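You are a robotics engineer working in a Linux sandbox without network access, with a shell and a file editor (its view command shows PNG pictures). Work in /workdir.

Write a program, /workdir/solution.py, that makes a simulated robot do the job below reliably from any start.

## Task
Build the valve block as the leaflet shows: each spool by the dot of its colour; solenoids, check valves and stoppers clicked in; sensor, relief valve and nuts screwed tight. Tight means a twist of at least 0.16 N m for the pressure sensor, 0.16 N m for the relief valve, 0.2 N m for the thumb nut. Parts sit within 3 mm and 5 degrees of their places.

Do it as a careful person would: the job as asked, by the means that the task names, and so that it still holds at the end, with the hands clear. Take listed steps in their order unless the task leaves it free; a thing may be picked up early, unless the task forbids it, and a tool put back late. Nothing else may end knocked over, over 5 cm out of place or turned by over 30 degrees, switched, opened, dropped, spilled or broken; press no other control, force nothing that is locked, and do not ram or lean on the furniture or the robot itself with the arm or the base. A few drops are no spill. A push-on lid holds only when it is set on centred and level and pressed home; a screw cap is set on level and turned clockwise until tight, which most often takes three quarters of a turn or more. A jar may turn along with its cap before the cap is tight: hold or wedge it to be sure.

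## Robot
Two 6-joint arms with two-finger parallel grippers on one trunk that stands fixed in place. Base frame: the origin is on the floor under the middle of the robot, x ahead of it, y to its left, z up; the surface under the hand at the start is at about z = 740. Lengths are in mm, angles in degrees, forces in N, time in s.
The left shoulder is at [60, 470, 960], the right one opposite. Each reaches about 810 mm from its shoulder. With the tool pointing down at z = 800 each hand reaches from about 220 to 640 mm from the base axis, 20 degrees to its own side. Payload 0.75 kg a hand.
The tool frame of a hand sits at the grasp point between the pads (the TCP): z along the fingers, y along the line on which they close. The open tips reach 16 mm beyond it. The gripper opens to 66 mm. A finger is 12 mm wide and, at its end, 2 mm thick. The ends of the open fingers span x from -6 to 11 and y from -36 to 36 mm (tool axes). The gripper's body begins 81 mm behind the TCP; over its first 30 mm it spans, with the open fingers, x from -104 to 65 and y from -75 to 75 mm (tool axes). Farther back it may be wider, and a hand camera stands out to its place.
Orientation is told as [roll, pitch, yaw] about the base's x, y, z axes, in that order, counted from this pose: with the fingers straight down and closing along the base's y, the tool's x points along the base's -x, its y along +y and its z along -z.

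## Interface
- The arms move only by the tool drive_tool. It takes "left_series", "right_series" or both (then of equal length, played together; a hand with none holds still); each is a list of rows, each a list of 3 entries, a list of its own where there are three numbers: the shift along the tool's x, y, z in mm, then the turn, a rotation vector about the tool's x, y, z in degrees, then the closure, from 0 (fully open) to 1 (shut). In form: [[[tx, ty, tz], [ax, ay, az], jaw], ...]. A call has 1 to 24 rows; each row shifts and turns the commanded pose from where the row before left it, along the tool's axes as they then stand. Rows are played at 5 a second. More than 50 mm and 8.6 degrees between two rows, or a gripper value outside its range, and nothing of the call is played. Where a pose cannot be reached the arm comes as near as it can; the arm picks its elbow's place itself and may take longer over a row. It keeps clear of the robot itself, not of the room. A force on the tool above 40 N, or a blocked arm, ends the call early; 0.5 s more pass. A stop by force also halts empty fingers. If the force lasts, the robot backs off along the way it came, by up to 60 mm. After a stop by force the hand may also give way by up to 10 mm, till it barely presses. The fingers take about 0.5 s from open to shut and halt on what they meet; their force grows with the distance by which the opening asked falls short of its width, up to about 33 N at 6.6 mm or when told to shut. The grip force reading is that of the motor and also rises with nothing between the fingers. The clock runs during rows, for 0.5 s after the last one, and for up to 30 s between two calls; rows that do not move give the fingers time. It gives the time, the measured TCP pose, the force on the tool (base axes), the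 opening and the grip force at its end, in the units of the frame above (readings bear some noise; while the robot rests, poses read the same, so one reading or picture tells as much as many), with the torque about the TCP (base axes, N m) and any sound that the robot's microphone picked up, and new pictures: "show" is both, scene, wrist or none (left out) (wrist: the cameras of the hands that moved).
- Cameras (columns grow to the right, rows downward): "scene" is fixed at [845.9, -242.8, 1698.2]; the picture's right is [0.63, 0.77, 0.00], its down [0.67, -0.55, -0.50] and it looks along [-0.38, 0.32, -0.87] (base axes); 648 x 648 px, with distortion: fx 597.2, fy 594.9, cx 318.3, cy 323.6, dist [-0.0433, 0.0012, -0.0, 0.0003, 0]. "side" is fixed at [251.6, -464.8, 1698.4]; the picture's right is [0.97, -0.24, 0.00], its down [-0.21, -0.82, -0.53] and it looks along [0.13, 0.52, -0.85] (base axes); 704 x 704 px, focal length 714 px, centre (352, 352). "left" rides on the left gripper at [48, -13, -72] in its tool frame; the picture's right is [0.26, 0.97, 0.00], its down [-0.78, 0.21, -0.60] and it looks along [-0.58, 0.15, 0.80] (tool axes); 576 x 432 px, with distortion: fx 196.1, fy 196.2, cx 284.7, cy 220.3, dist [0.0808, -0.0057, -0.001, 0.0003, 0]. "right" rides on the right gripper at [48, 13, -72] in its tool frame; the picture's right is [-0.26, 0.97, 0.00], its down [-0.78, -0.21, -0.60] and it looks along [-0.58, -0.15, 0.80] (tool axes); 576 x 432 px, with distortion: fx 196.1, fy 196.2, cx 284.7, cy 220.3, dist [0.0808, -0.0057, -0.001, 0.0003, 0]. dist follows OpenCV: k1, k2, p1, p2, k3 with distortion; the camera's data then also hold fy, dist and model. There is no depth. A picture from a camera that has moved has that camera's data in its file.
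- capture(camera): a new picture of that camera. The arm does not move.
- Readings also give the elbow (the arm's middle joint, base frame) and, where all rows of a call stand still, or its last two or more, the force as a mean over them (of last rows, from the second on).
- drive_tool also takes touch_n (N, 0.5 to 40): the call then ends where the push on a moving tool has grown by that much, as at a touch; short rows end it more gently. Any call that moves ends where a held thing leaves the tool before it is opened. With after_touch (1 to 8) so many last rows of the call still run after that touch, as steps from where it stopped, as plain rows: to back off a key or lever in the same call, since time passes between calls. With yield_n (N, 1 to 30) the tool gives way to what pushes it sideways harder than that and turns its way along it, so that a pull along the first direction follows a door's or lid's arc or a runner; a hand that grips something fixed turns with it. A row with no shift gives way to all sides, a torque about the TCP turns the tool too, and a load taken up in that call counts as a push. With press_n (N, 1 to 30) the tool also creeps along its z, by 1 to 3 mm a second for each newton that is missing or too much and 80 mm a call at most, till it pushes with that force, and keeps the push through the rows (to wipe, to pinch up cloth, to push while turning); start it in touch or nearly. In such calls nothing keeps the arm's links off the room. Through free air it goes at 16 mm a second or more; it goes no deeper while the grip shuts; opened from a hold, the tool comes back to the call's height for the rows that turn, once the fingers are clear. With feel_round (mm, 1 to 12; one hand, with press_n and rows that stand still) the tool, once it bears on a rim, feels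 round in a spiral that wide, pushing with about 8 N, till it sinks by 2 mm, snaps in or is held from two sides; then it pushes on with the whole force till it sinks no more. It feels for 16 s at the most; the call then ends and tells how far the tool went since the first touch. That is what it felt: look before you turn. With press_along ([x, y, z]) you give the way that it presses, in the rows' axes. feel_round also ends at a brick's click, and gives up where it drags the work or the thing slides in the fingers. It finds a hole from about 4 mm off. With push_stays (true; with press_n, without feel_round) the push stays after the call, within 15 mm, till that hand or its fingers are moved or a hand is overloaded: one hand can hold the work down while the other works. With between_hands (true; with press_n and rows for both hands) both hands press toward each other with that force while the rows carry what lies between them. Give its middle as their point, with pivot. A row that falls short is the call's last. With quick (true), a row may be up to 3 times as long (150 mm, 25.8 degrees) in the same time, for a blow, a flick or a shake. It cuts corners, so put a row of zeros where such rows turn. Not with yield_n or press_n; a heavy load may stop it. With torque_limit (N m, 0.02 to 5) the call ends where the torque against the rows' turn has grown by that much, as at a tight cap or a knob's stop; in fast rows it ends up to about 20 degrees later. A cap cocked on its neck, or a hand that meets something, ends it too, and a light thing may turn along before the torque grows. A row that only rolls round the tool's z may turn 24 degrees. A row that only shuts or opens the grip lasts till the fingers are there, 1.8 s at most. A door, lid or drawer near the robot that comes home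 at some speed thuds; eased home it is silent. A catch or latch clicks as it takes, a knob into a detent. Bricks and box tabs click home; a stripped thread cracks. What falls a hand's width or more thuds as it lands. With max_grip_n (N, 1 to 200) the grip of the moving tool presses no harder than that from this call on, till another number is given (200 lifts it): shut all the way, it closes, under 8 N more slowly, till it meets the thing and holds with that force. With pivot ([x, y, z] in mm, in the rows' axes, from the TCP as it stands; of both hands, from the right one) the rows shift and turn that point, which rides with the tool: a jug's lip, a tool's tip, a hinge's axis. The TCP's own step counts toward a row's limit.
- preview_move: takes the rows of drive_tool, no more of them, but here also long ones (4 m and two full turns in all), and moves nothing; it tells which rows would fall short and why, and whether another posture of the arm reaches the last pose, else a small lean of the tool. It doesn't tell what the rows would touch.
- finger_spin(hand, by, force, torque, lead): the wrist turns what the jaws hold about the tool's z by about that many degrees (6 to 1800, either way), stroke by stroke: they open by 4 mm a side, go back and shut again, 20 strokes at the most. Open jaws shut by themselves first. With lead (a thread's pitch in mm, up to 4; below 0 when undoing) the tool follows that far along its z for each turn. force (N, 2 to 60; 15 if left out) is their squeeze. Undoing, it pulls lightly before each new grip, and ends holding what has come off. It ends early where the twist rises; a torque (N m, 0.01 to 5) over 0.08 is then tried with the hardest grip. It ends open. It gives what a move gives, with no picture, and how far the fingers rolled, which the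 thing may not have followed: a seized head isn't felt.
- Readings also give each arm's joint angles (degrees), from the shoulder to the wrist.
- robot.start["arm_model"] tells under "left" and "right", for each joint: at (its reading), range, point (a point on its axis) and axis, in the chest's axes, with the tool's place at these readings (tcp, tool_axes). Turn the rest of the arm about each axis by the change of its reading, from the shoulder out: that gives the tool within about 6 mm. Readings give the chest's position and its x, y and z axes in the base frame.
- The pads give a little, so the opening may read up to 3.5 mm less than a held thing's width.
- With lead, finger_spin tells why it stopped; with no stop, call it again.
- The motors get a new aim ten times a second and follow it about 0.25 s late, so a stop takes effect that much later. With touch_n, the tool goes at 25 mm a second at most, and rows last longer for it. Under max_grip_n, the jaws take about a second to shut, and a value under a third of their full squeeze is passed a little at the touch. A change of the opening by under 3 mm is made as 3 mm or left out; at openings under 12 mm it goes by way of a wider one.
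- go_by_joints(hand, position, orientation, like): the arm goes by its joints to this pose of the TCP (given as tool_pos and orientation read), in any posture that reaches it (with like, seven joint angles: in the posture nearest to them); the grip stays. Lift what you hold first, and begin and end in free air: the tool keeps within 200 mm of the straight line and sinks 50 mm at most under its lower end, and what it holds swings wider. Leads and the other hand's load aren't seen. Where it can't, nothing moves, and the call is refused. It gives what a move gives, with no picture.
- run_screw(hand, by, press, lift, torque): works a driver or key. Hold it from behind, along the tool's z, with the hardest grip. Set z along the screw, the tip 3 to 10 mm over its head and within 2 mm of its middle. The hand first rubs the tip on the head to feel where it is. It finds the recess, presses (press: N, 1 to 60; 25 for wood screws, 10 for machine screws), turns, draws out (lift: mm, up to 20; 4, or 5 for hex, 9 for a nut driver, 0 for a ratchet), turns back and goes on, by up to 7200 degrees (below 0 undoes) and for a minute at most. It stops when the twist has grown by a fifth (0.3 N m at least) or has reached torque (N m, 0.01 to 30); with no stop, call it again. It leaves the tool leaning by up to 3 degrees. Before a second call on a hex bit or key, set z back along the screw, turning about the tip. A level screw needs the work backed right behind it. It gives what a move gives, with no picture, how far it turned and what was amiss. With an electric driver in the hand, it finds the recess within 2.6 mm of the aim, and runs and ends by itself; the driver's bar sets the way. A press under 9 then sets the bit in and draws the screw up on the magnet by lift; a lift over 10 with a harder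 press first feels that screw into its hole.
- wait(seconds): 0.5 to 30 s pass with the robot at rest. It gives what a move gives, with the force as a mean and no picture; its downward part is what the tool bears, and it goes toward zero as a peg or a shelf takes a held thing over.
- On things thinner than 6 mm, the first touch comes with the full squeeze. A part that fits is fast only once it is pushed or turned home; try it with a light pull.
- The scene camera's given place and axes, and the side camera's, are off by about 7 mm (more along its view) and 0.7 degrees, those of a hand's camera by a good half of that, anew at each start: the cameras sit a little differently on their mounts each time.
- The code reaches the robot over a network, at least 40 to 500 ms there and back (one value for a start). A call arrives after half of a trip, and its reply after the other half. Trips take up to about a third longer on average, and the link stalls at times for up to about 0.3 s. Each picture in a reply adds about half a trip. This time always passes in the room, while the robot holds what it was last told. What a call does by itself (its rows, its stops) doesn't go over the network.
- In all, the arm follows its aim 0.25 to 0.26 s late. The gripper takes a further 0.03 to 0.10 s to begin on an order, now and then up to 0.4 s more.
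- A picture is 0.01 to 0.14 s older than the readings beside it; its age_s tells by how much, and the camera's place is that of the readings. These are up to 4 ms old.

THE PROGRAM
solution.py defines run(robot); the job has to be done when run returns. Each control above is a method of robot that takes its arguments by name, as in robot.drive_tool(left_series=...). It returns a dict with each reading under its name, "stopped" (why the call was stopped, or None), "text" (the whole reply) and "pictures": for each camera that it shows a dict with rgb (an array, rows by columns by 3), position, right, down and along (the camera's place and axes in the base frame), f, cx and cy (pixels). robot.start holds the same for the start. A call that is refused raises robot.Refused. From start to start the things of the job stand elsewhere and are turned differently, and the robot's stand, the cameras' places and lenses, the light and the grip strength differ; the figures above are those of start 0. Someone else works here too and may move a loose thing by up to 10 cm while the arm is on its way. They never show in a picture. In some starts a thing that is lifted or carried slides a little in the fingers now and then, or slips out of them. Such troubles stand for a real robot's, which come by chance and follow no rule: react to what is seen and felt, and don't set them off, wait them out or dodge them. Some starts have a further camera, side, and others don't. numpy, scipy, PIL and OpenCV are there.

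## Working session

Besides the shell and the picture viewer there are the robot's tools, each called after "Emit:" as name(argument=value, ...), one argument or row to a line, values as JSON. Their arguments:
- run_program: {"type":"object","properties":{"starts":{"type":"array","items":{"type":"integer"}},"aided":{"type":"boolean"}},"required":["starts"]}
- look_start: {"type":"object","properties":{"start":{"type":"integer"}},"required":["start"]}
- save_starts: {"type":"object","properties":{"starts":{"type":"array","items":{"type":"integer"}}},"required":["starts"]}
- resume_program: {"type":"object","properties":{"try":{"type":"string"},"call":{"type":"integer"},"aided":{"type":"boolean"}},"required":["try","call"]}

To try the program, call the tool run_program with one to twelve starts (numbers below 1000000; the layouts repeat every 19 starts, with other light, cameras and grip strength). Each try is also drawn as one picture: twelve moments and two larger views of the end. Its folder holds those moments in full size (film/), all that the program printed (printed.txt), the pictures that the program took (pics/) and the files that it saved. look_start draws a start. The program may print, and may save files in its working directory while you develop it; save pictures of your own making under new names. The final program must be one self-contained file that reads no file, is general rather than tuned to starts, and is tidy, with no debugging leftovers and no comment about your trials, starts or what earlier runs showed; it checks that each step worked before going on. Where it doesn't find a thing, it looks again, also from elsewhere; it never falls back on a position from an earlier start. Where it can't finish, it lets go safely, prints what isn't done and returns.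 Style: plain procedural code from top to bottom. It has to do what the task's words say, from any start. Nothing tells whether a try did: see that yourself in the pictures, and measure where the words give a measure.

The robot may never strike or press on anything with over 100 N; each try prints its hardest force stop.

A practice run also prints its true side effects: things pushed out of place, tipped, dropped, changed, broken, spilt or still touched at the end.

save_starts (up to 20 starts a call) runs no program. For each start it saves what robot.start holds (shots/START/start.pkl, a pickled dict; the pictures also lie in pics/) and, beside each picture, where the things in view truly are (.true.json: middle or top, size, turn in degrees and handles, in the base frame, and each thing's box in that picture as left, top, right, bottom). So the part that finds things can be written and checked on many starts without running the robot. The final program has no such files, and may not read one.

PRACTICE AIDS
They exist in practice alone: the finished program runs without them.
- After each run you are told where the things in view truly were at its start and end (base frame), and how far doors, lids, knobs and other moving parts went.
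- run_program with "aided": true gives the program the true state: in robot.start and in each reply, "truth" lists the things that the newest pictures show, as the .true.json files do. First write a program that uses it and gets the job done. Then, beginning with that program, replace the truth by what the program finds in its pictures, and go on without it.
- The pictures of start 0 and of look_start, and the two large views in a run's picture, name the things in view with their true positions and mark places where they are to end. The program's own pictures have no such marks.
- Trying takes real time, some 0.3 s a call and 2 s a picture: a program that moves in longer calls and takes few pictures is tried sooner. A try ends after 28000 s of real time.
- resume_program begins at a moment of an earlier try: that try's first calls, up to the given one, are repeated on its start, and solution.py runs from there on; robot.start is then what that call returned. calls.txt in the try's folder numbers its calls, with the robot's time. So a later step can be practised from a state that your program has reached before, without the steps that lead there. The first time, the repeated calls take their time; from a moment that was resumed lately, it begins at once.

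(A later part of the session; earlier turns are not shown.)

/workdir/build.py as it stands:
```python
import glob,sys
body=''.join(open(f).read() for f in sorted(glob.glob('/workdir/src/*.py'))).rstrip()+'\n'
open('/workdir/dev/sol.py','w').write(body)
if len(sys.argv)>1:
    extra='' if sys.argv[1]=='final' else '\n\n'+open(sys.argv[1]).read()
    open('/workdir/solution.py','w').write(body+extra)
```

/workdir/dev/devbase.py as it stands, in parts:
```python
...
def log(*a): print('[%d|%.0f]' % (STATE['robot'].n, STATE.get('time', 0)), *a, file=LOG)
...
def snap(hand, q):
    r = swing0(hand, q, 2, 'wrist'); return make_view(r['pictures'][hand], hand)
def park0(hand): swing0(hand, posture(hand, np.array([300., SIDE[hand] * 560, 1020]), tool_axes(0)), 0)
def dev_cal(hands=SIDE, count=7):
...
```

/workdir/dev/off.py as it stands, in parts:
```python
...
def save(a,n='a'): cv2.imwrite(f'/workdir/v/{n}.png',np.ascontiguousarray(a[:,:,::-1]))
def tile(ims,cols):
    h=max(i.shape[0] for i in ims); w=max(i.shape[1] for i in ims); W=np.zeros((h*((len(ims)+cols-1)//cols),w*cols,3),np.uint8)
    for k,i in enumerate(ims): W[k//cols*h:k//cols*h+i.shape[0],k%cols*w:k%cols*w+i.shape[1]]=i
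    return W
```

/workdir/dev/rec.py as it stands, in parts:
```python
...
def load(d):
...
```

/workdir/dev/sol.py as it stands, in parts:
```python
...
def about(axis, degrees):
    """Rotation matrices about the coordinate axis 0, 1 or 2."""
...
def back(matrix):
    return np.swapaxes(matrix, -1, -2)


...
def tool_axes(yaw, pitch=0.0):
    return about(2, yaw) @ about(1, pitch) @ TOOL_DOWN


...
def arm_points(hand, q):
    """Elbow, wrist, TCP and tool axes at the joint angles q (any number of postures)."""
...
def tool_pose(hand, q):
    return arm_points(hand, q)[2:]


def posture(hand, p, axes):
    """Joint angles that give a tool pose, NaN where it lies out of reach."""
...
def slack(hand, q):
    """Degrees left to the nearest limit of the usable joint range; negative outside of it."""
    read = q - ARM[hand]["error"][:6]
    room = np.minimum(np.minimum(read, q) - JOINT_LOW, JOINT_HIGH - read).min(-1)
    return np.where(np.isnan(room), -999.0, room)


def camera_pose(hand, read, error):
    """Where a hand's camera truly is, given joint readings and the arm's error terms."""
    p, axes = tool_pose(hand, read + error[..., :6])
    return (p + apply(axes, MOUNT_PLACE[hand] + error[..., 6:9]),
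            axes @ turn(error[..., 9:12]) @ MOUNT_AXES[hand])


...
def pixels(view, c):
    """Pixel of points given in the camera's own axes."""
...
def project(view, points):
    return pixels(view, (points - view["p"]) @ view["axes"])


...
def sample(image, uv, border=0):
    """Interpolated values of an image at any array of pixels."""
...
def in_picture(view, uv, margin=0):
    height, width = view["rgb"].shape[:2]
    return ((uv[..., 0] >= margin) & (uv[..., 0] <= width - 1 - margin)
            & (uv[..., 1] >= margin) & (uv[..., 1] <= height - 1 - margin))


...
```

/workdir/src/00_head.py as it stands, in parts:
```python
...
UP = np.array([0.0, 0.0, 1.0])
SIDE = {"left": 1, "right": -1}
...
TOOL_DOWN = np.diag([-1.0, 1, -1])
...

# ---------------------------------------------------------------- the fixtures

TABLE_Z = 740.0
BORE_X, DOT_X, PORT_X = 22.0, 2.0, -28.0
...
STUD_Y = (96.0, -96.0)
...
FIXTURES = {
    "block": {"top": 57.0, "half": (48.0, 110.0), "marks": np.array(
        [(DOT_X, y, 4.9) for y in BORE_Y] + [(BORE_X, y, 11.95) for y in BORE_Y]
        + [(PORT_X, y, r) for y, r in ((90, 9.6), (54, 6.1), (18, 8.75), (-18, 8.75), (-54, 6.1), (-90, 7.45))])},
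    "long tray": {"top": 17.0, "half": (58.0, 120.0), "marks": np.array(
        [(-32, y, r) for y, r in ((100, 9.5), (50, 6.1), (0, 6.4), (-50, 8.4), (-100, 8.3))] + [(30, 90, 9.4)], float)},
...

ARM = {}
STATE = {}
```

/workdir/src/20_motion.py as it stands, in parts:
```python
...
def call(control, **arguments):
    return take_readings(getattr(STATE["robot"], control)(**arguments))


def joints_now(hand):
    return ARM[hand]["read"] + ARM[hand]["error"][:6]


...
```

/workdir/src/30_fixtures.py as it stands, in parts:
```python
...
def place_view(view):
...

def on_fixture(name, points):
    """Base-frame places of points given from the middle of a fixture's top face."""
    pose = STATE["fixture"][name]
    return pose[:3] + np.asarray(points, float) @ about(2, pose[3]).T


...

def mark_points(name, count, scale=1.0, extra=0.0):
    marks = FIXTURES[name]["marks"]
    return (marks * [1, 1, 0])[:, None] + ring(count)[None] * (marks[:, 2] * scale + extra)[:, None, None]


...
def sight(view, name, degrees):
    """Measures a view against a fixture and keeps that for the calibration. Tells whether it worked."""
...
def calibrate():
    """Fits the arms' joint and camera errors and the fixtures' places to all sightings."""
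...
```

View /workdir/v/b.png

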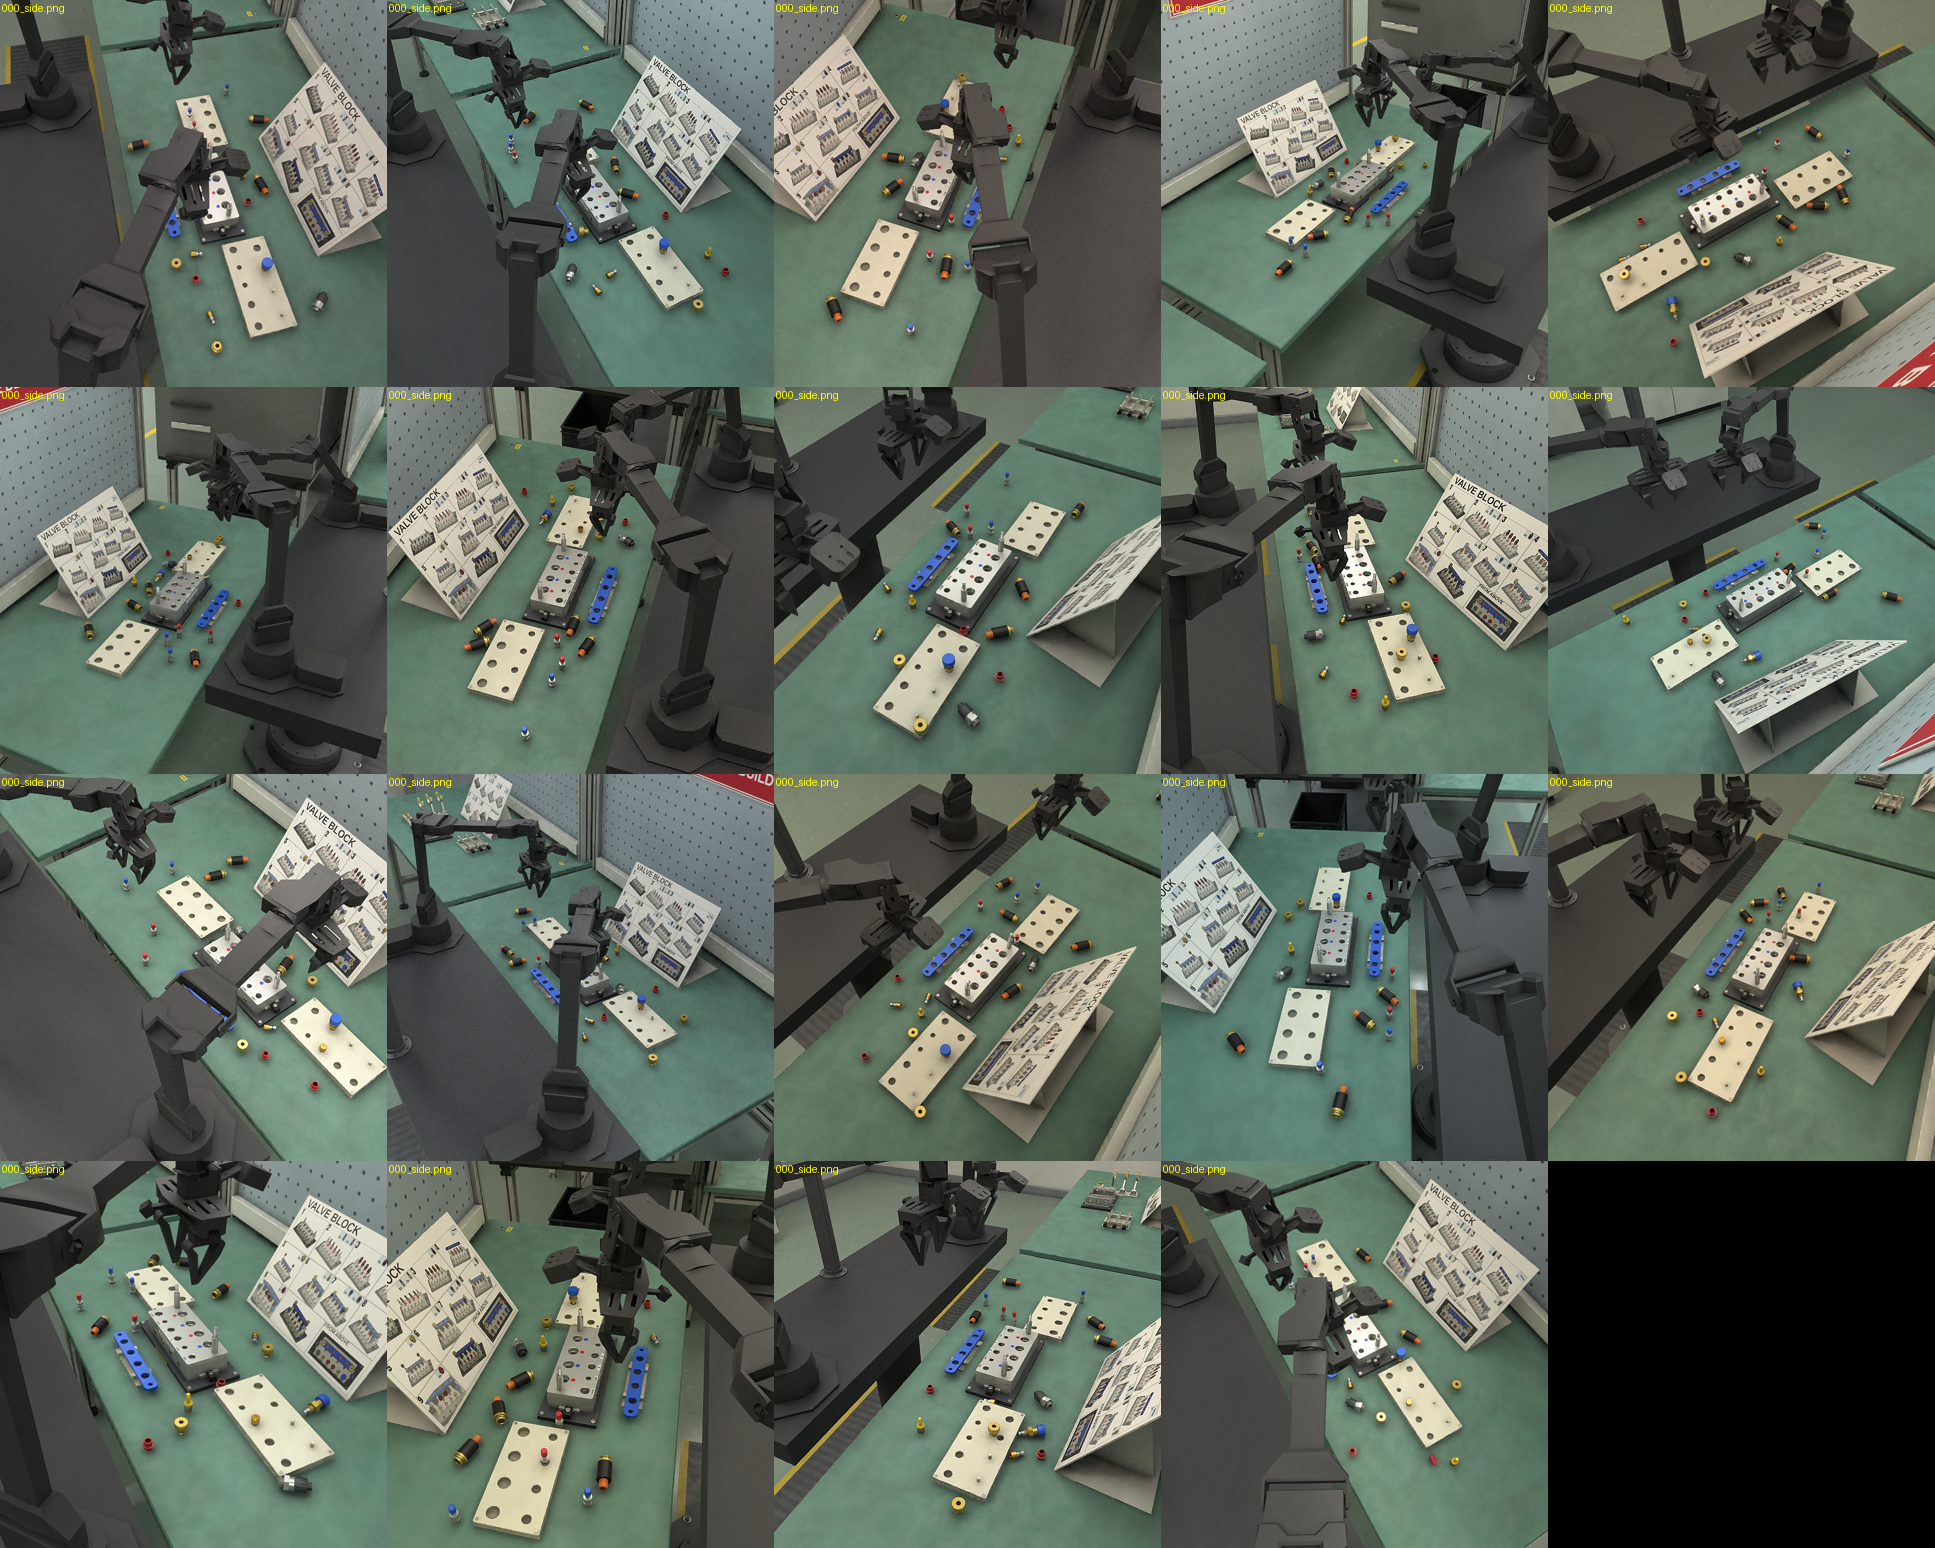

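```bash
cd /workdir && cat > t12.py <<'E'
from dev.off import *
O=pickle.load(open('V3.pkl','rb'))
ims=[]
for s,(vs,F) in O.items():
    B=F['block']
    xs,ys=np.arange(100,560,2.),np.arange(380,-380,-2.)
    g=np.stack(np.meshgrid(xs[::-1]+B[0],ys+B[1],[740.],indexing='ij'),-1)[:,:,0]
    im=sample(vs[1]['rgb'],project(vs[1],g)).copy()
    for x in (200,300,400): cv2.line(im,(0,int((558-x)/2)),(400,int((558-x)/2)),(255,255,0),1)
    for y in (-200,0,200): cv2.line(im,(int((380-y)/2),0),(int((380-y)/2),400),(255,255,0),1)
    cv2.putText(im,str(s),(2,14),0,.5,(255,0,0),2); ims.append(im)
save(tile(ims,5))
E
python3 t12.py
```

```text
(no output)
```

View /workdir/v/a.png

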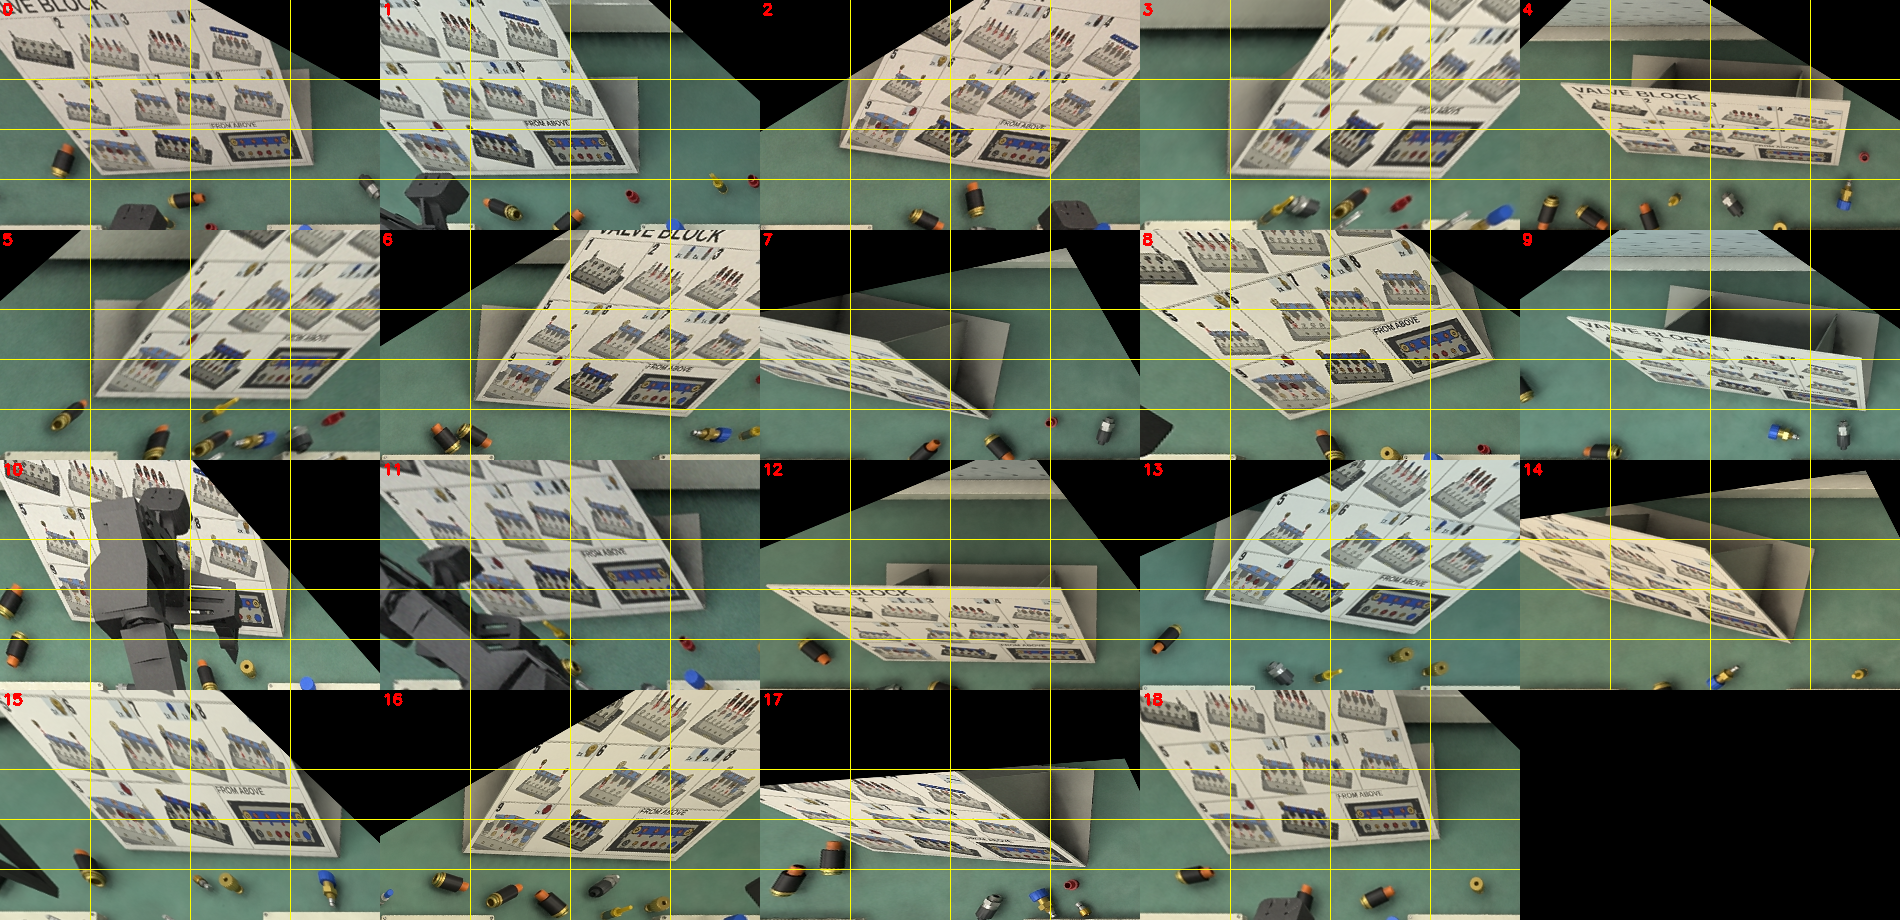

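```bash
cd /workdir && cat > t12.py <<'E'
from dev.off import *
O=pickle.load(open('V3.pkl','rb'))
for s,ox,oy,pts in ((12,760,460,[(767,585),(1088,586),(882,659),(1095,662),(1097,566)]),(4,1520,0,[(1560,83),(1850,102),(1627,151),(1839,164),(1843,69)]),(9,1520,230,[(1567,317),(1862,358),(1656,383),(1865,410),(1878,314)])):
    vs,F=O[s]; B=F['block']; P=np.array([[558-2*(v-oy)+B[0],380-2*(u-ox)+B[1],740] for u,v in pts]); c=vs[1]['p']
    w=np.linalg.norm(P[2]-P[3]); k=w/np.linalg.norm(P[0]-P[1]); T=c+(P[:2]-c)*k
    print(w,T-P[2:4],np.linalg.norm(P[4]-P[3]))
E
python3 t12.py
```

```text
426.0422514258416 [[152.91 -48.55 309.58]
 [157.58 -48.59 309.58]] 192.04166214652486
424.7964218305046 [[151.51  -7.26 262.  ]
 [149.73  -7.14 262.  ]] 190.16834647227702
421.473605342019 [[156.62 -23.58 265.81]
 [152.6  -23.05 265.81]] 193.75241933973368
```

```bash
cd /workdir && python3 - <<'E'
import re
s=open('src/00_head.py').read()
s=s.replace('''
# ---------------------------------------------------------------- the fixtures
''','''# A finger's cross sections along the tool's z: z, least x, greatest x, thickness.
FINGER = np.array([[-75, -30, 28, 28], [-50, -28, 28, 26], [-25, -17.5, 20.5, 20], [0, -7, 13, 9], [16, -1, 8.5, 2]], float)
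# Boxes of the gripper's body in the tool frame; the second is the camera of the right hand.
BODY = (((-38, -77, -107), (27, 77, -73)), ((36, -14, -104), (70, 40, -66)), ((-120, -27, -142), (-40, 27, -88)),
        ((-38, -38, -235), (38, 38, -107)))

# ---------------------------------------------------------------- the fixtures
''')
s=s.replace('''
ARM = {}
''','''PLATE_HALF, PLATE_TOP = (63.0, 143.0), 12.0
STUD_RADIUS, STUD_HEIGHT = 5.5, 62.0
LEAFLET_HALF, LEAFLET_LEAN, LEAFLET_HEIGHT, LEAFLET_DEPTH = 211.0, 152.0, 264.0, 190.0

# ---------------------------------------------------------------- the parts

CLASSES = ("mat", "tray", "steel", "black", "blue", "red", "plum", "orange", "brass", "yellow", "any")
# Each part is a stack of cylinders from its lower end up: (height of the cylinder's top, radius, colour).
# The holes are the radii of the openings in its lower and upper end.
SPOOL = ((9, 8, "steel"), (16, 4.5, "steel"), (26, 8, "steel"), (34, 4.5, "steel"))
SHAPES = {
    "red spool": {"stack": SPOOL + ((48, 6.5, "red"),), "holes": (0, 0)},
    "blue spool": {"stack": SPOOL + ((48, 6.5, "blue"),), "holes": (0, 0)},
    "solenoid": {"stack": ((7, 11.5, "brass"), (12, 14, "brass"), (49, 14, "black"), (64, 8, "orange")), "holes": (7, 0)},
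    "nut": {"stack": ((9, 8.5, "brass"), (12, 11, "brass"), (26, 13, "brass")), "holes": (4.5, 4.5)},
    "strainer": {"stack": ((22, 8, "yellow"), (25, 9, "yellow"), (47, 4.5, "yellow")), "holes": (0, 0)},
    "sensor": {"stack": ((9, 9, "steel"), (18, 13, "steel"), (27, 12, "steel"), (50, 12.5, "black"), (58, 7, "black")),
               "holes": (5, 0)},
    "relief valve": {"stack": ((14, 7, "steel"), (24, 11, "brass"), (38, 9, "brass"), (56, 14, "blue")), "holes": (0, 0)},
    "check valve": {"stack": ((18, 5.7, "steel"), (30, 8.5, "brass")), "holes": (0, 0)},
    "stopper": {"stack": ((9, 8.4, "plum"), (11, 10.5, "plum"), (21.5, 7, "plum")), "holes": (0, 5.5)},
}

ARM = {}
''')
open('src/00_head.py','w').write(s)
E
cat > src/15_world.py <<'E'
# ---------------------------------------------------------------- what is in the way

CELL = 2.0
CORNER = np.array([60.0, -860.0])
CELLS = (460, 860)
MARGINS = (0.0, 1.5, 3.0, 5.0, 8.0, 12.0, 18.0)


def on_fixture(name, points):
    """Base-frame places of points given from the middle of a fixture's top face."""
    pose = STATE["fixture"][name]
    return pose[:3] + np.asarray(points, float) @ about(2, pose[3]).T


def ring(count):
    a = np.arange(count) * 2 * np.pi / count
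    return np.stack([np.cos(a), np.sin(a), 0 * a], 1)


def fixed_boxes():
    """The fixtures as boxes on the table: pose of the top face's middle, half sizes, colour."""
    block = STATE["fixture"]["block"]
    boxes = [(np.array([block[0], block[1], TABLE_Z + PLATE_TOP, block[3]]), PLATE_HALF, "black")]
    boxes += [(pose, FIXTURES[name]["half"], "steel" if name == "block" else "tray") for name, pose in STATE["fixture"].items()]
    for y in STUD_Y:
        boxes.append((np.append(on_fixture("block", [BORE_X, y, STUD_HEIGHT]), block[3]), (STUD_RADIUS,) * 2, "steel"))
    return boxes


def patch(centre, reach):
    """The cells of the height map round a place, as slices, with their middles."""
    low = np.clip(((centre[:2] - reach - CORNER) / CELL).astype(int), 0, CELLS)
    high = np.clip(((centre[:2] + reach - CORNER) / CELL).astype(int) + 2, 0, CELLS)
    cells = np.stack(np.meshgrid(np.arange(low[0], high[0]), np.arange(low[1], high[1]), indexing="ij"), -1)
    return (slice(low[0], high[0]), slice(low[1], high[1])), CORNER + cells * CELL


def height_map():
    heights = np.full(CELLS, TABLE_Z, np.float32)
    for pose, half, _ in fixed_boxes():
        cells, xy = patch(pose, np.hypot(*half))
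        inside = (np.abs((xy - pose[:2]) @ about(2, pose[3])[:2, :2]) <= half).all(-1)
        heights[cells] = np.maximum(heights[cells], np.where(inside, pose[2], 0))
    leaflet = STATE.get("leaflet")
    if leaflet is None:
        behind = CORNER[0] + np.arange(CELLS[0]) * CELL - STATE["fixture"]["block"][0] - 140
        return np.maximum(heights, TABLE_Z + np.clip(behind * LEAFLET_HEIGHT / LEAFLET_LEAN, 0, LEAFLET_HEIGHT)[:, None])
    cells, xy = patch(leaflet, 320)
    local = (xy - leaflet[:2]) @ about(2, leaflet[2])[:2, :2]
    inside = (np.abs(local[..., 1]) < LEAFLET_HALF + 6) & (local[..., 0] < LEAFLET_DEPTH + 6)
    slope = np.clip((local[..., 0] + 6) * LEAFLET_HEIGHT / LEAFLET_LEAN, 0, LEAFLET_HEIGHT)
    heights[cells] = np.maximum(heights[cells], TABLE_Z + slope * inside)
    return heights


def grown(heights):
    """The height map grown by each of the margins."""
    maps = []
    for margin in MARGINS:
        cells = int(round(margin / CELL + 0.1))
        disc = cv2.getStructuringElement(cv2.MORPH_ELLIPSE, (2 * cells + 1,) * 2)
        maps.append(cv2.dilate(heights.astype(np.float32), disc).ravel() + np.float32(0.5 * margin))
    return np.stack(maps, 1)


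def clearance(maps, points):
    """The margin that each set of points keeps from everything in the maps; negative in a collision."""
    cell = ((points[..., :2] - CORNER.astype(np.float32)) / CELL + 0.5).astype(np.int32)
    cell = np.clip(cell[..., 0], 0, CELLS[0] - 1) * CELLS[1] + np.clip(cell[..., 1], 0, CELLS[1] - 1)
    clear = (points[..., 2, None] > maps[cell]).all(-2).sum(-1)
    return np.array((-1.0,) + MARGINS)[clear]


def finger_points(opening):
    """Points on both fingers in the tool frame."""
    points = []
    for z in (16, 12, 8, 4, 0, -6, -12, -18, -25, -33, -42, -52, -63, -75):
        low, high, thick = (np.interp(z, FINGER[:, 0], FINGER[:, k]) for k in (1, 2, 3))
        middle = (low + high) / 2
        outer = [(middle + (x - middle) * 0.8, thick) for x in (low, middle, high)]
        points += [(x, opening / 2 + y, z) for x, y in [(low, 0), (high, 0)] + outer]
    return np.array([np.array(points) * [1, side, 1] for side in (1, -1)])


def body_points(hand):
    if "body" not in ARM[hand]:
        points = []
        for low, high in BODY:
            axes = [np.linspace(a, b, int((b - a) / 19) + 2) for a, b in zip(low, high)]
            grid = np.stack(np.meshgrid(*axes), -1).reshape(-1, 3)
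            points.append(grid[((grid == low) | (grid == high)).any(1)])
        ARM[hand]["body"] = np.concatenate(points) * [1, -SIDE[hand], 1]
    return ARM[hand]["body"]


def arm_clearance(hand, maps, q, extra):
    """Clearance of the gripper's body, the forearm and further points in the tool frame, at many postures."""
    elbow, wrist, p, axes = (a.astype(np.float32) for a in arm_points(hand, q))
    tool = np.concatenate([body_points(hand), extra.reshape(-1, 3)]).astype(np.float32)
    forearm = wrist[:, None] + (elbow - wrist)[:, None] * np.linspace(0, 1, 9, dtype=np.float32)[:, None]
    forearm = (forearm[:, :, None] + (ring(4) * 30 - UP * 35).astype(np.float32)).reshape(len(q), -1, 3)
    return clearance(maps, np.concatenate([p[:, None] + tool @ back(axes), forearm], 1))


E
python3 - <<'E'
s=open('/workdir/src/30_fixtures.py').read()
a=s.index('def on_fixture'); b=s.index('def mark_points')
s=s[:a]+s[b:]
open('/workdir/src/30_fixtures.py','w').write(s)
E
cat > dev/e3.py <<'E'
E
cat dev/devbase.py > dev/e3.py; cat >> dev/e3.py <<'E'

def finger_mask(view):
    m = np.zeros(view['rgb'].shape[:2], np.uint8); p, axes = tool_pose(view['camera'], view['read'] + ARM[view['camera']]['error'][:6])
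    for f in finger_points(view['width']):
        f = f[f[:, 2] > -65]
        cv2.fillConvexPoly(m, cv2.convexHull(project(view, p + f @ axes.T).astype(np.int32)), 1)
    return cv2.dilate(m, np.ones((9, 9)))
def euler(axes): return Rotation.from_matrix(axes @ TOOL_DOWN).as_euler('xyz', degrees=True).tolist()
def experiment():
    R = STATE['robot']; lags = []
    global play
    play0 = play
    def play(hand, orders, rest=0, show='none', **kw):
        before = ARM[hand]['order'].copy(); r = play0(hand, orders, rest, show, **kw)
        lags.append((hand, before, ARM[hand]['order'].copy(), ARM[hand]['read'].copy(), rest, r['stopped'])); return r
    for h in SIDE:
        p, axes = tool_pose(h, ARM[h]['read'] + [0, -2, 0, 0, 0, 0]); ARM[h]['order'] = ARM[h]['read'] + [0, -2, 0, 0, 0, 0]
        call('go_by_joints', hand=h, position=p.tolist(), orientation=euler(axes))
    views = []
    global make_view
    mv0 = make_view
    def make_view(p, c):
        v = mv0(p, c); views.append(v); return v
    dev_cal()
    for v in views: place_view(v)
    B = STATE['fixture']['block']; maps = grown(height_map() + 0); 
    spots = np.stack(np.meshgrid(np.arange(max(B[0] - 250, 200), B[0] + 290, 40), np.arange(B[1] - 620, B[1] + 621, 40), [755.]), -1).reshape(-1, 3)
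    spots = spots[(np.abs(spots[:, :2] - B[:2]) > [48, 110]).any(1)]
    def quality(p, axes, v, mask):
        d = spots - p[:, None]; uv = pixels(v, d @ axes); dist = np.linalg.norm(d, axis=2)
        ok = in_picture(v, uv, 15) & (sample(mask, uv, 1) == 0) & (d[..., 2] < -0.5 * dist)
        at = spots - d * ((B[2] + 5 - spots[:, 2]) / -d[..., 2])[..., None]
        ok &= (np.abs(at[..., :2] - B[:2]) > [48, 110]).any(-1)
        return 0.6 * ok * np.clip((480 - dist) / 220, 0, 1)
    hv = {h: [v for v in views if v['camera'] == h] for h in SIDE}; mask = {h: cv2.dilate(finger_mask(hv[h][0]), np.ones((21, 21))) for h in SIDE}
    miss = np.ones(len(spots))
    for h in SIDE:
        for v in hv[h]: miss *= 1 - quality(v['p'][None], v['axes'][None], v, mask[h])[0]
    C = {}
    for h in SIDE:
        g = np.stack(np.meshgrid(np.arange(240, 700, 70.), np.arange(-100, 720, 90.) * SIDE[h], [915.], np.arange(-180, 180, 45.), [-25, 0, 20]), -1).reshape(-1, 5)
        q = posture(h, g[:, :3], tool_axes(g[:, 3], g[:, 4])); q = q[(slack(h, q) > 5) & (np.abs(q[:, 5]) < 110)]
        q = q[arm_clearance(h, maps, q, finger_points(66)) >= 18]
        p, axes = camera_pose(h, q - ARM[h]['error'][:6], ARM[h]['error']); C[h] = (q, quality(p, axes, hv[h][0], mask[h]))
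    chosen = {h: [] for h in SIDE}
    for k in range(12):
        gain, h, i = max(((C[h][1] @ miss ** 2).max(), h, (C[h][1] @ miss ** 2).argmax()) for h in SIDE)
        log('cover', gain, h, C[h][0][i], np.mean(miss > .3))
        if gain < 4: break
        chosen[h].append(C[h][0][i]); miss *= 1 - C[h][1][i]
    for h in SIDE:
        while chosen[h]:
            i = np.argmin([np.abs(q - joints_now(h)).max() for q in chosen[h]]); q = chosen[h].pop(i)
            path = joints_now(h) + np.linspace(0, 1, 30)[:, None] * (q - joints_now(h))
            if arm_clearance(h, maps, path, finger_points(66)).min() < 12 or tool_pose(h, path)[0][:, 2].min() < 880: park0(h)
            v = snap(h, q)
            ok = [sight(v, n, 1) for n in FIXTURES if in_picture(v, project(v, STATE['fixture'][n][:3]), 20)]; log(h, ok)
        park0(h)
    log(calibrate(), STATE['fixture'])
    pickle.dump((ARM, {k: v for k, v in STATE.items() if k != 'robot'}), open('cal.pkl', 'wb')); pickle.dump(lags, open('lags.pkl', 'wb'))
    print('cpu', time.process_time())
E
python3 build.py dev/e3.py && python3 -c "import solution"
```

```text
(no output)
```

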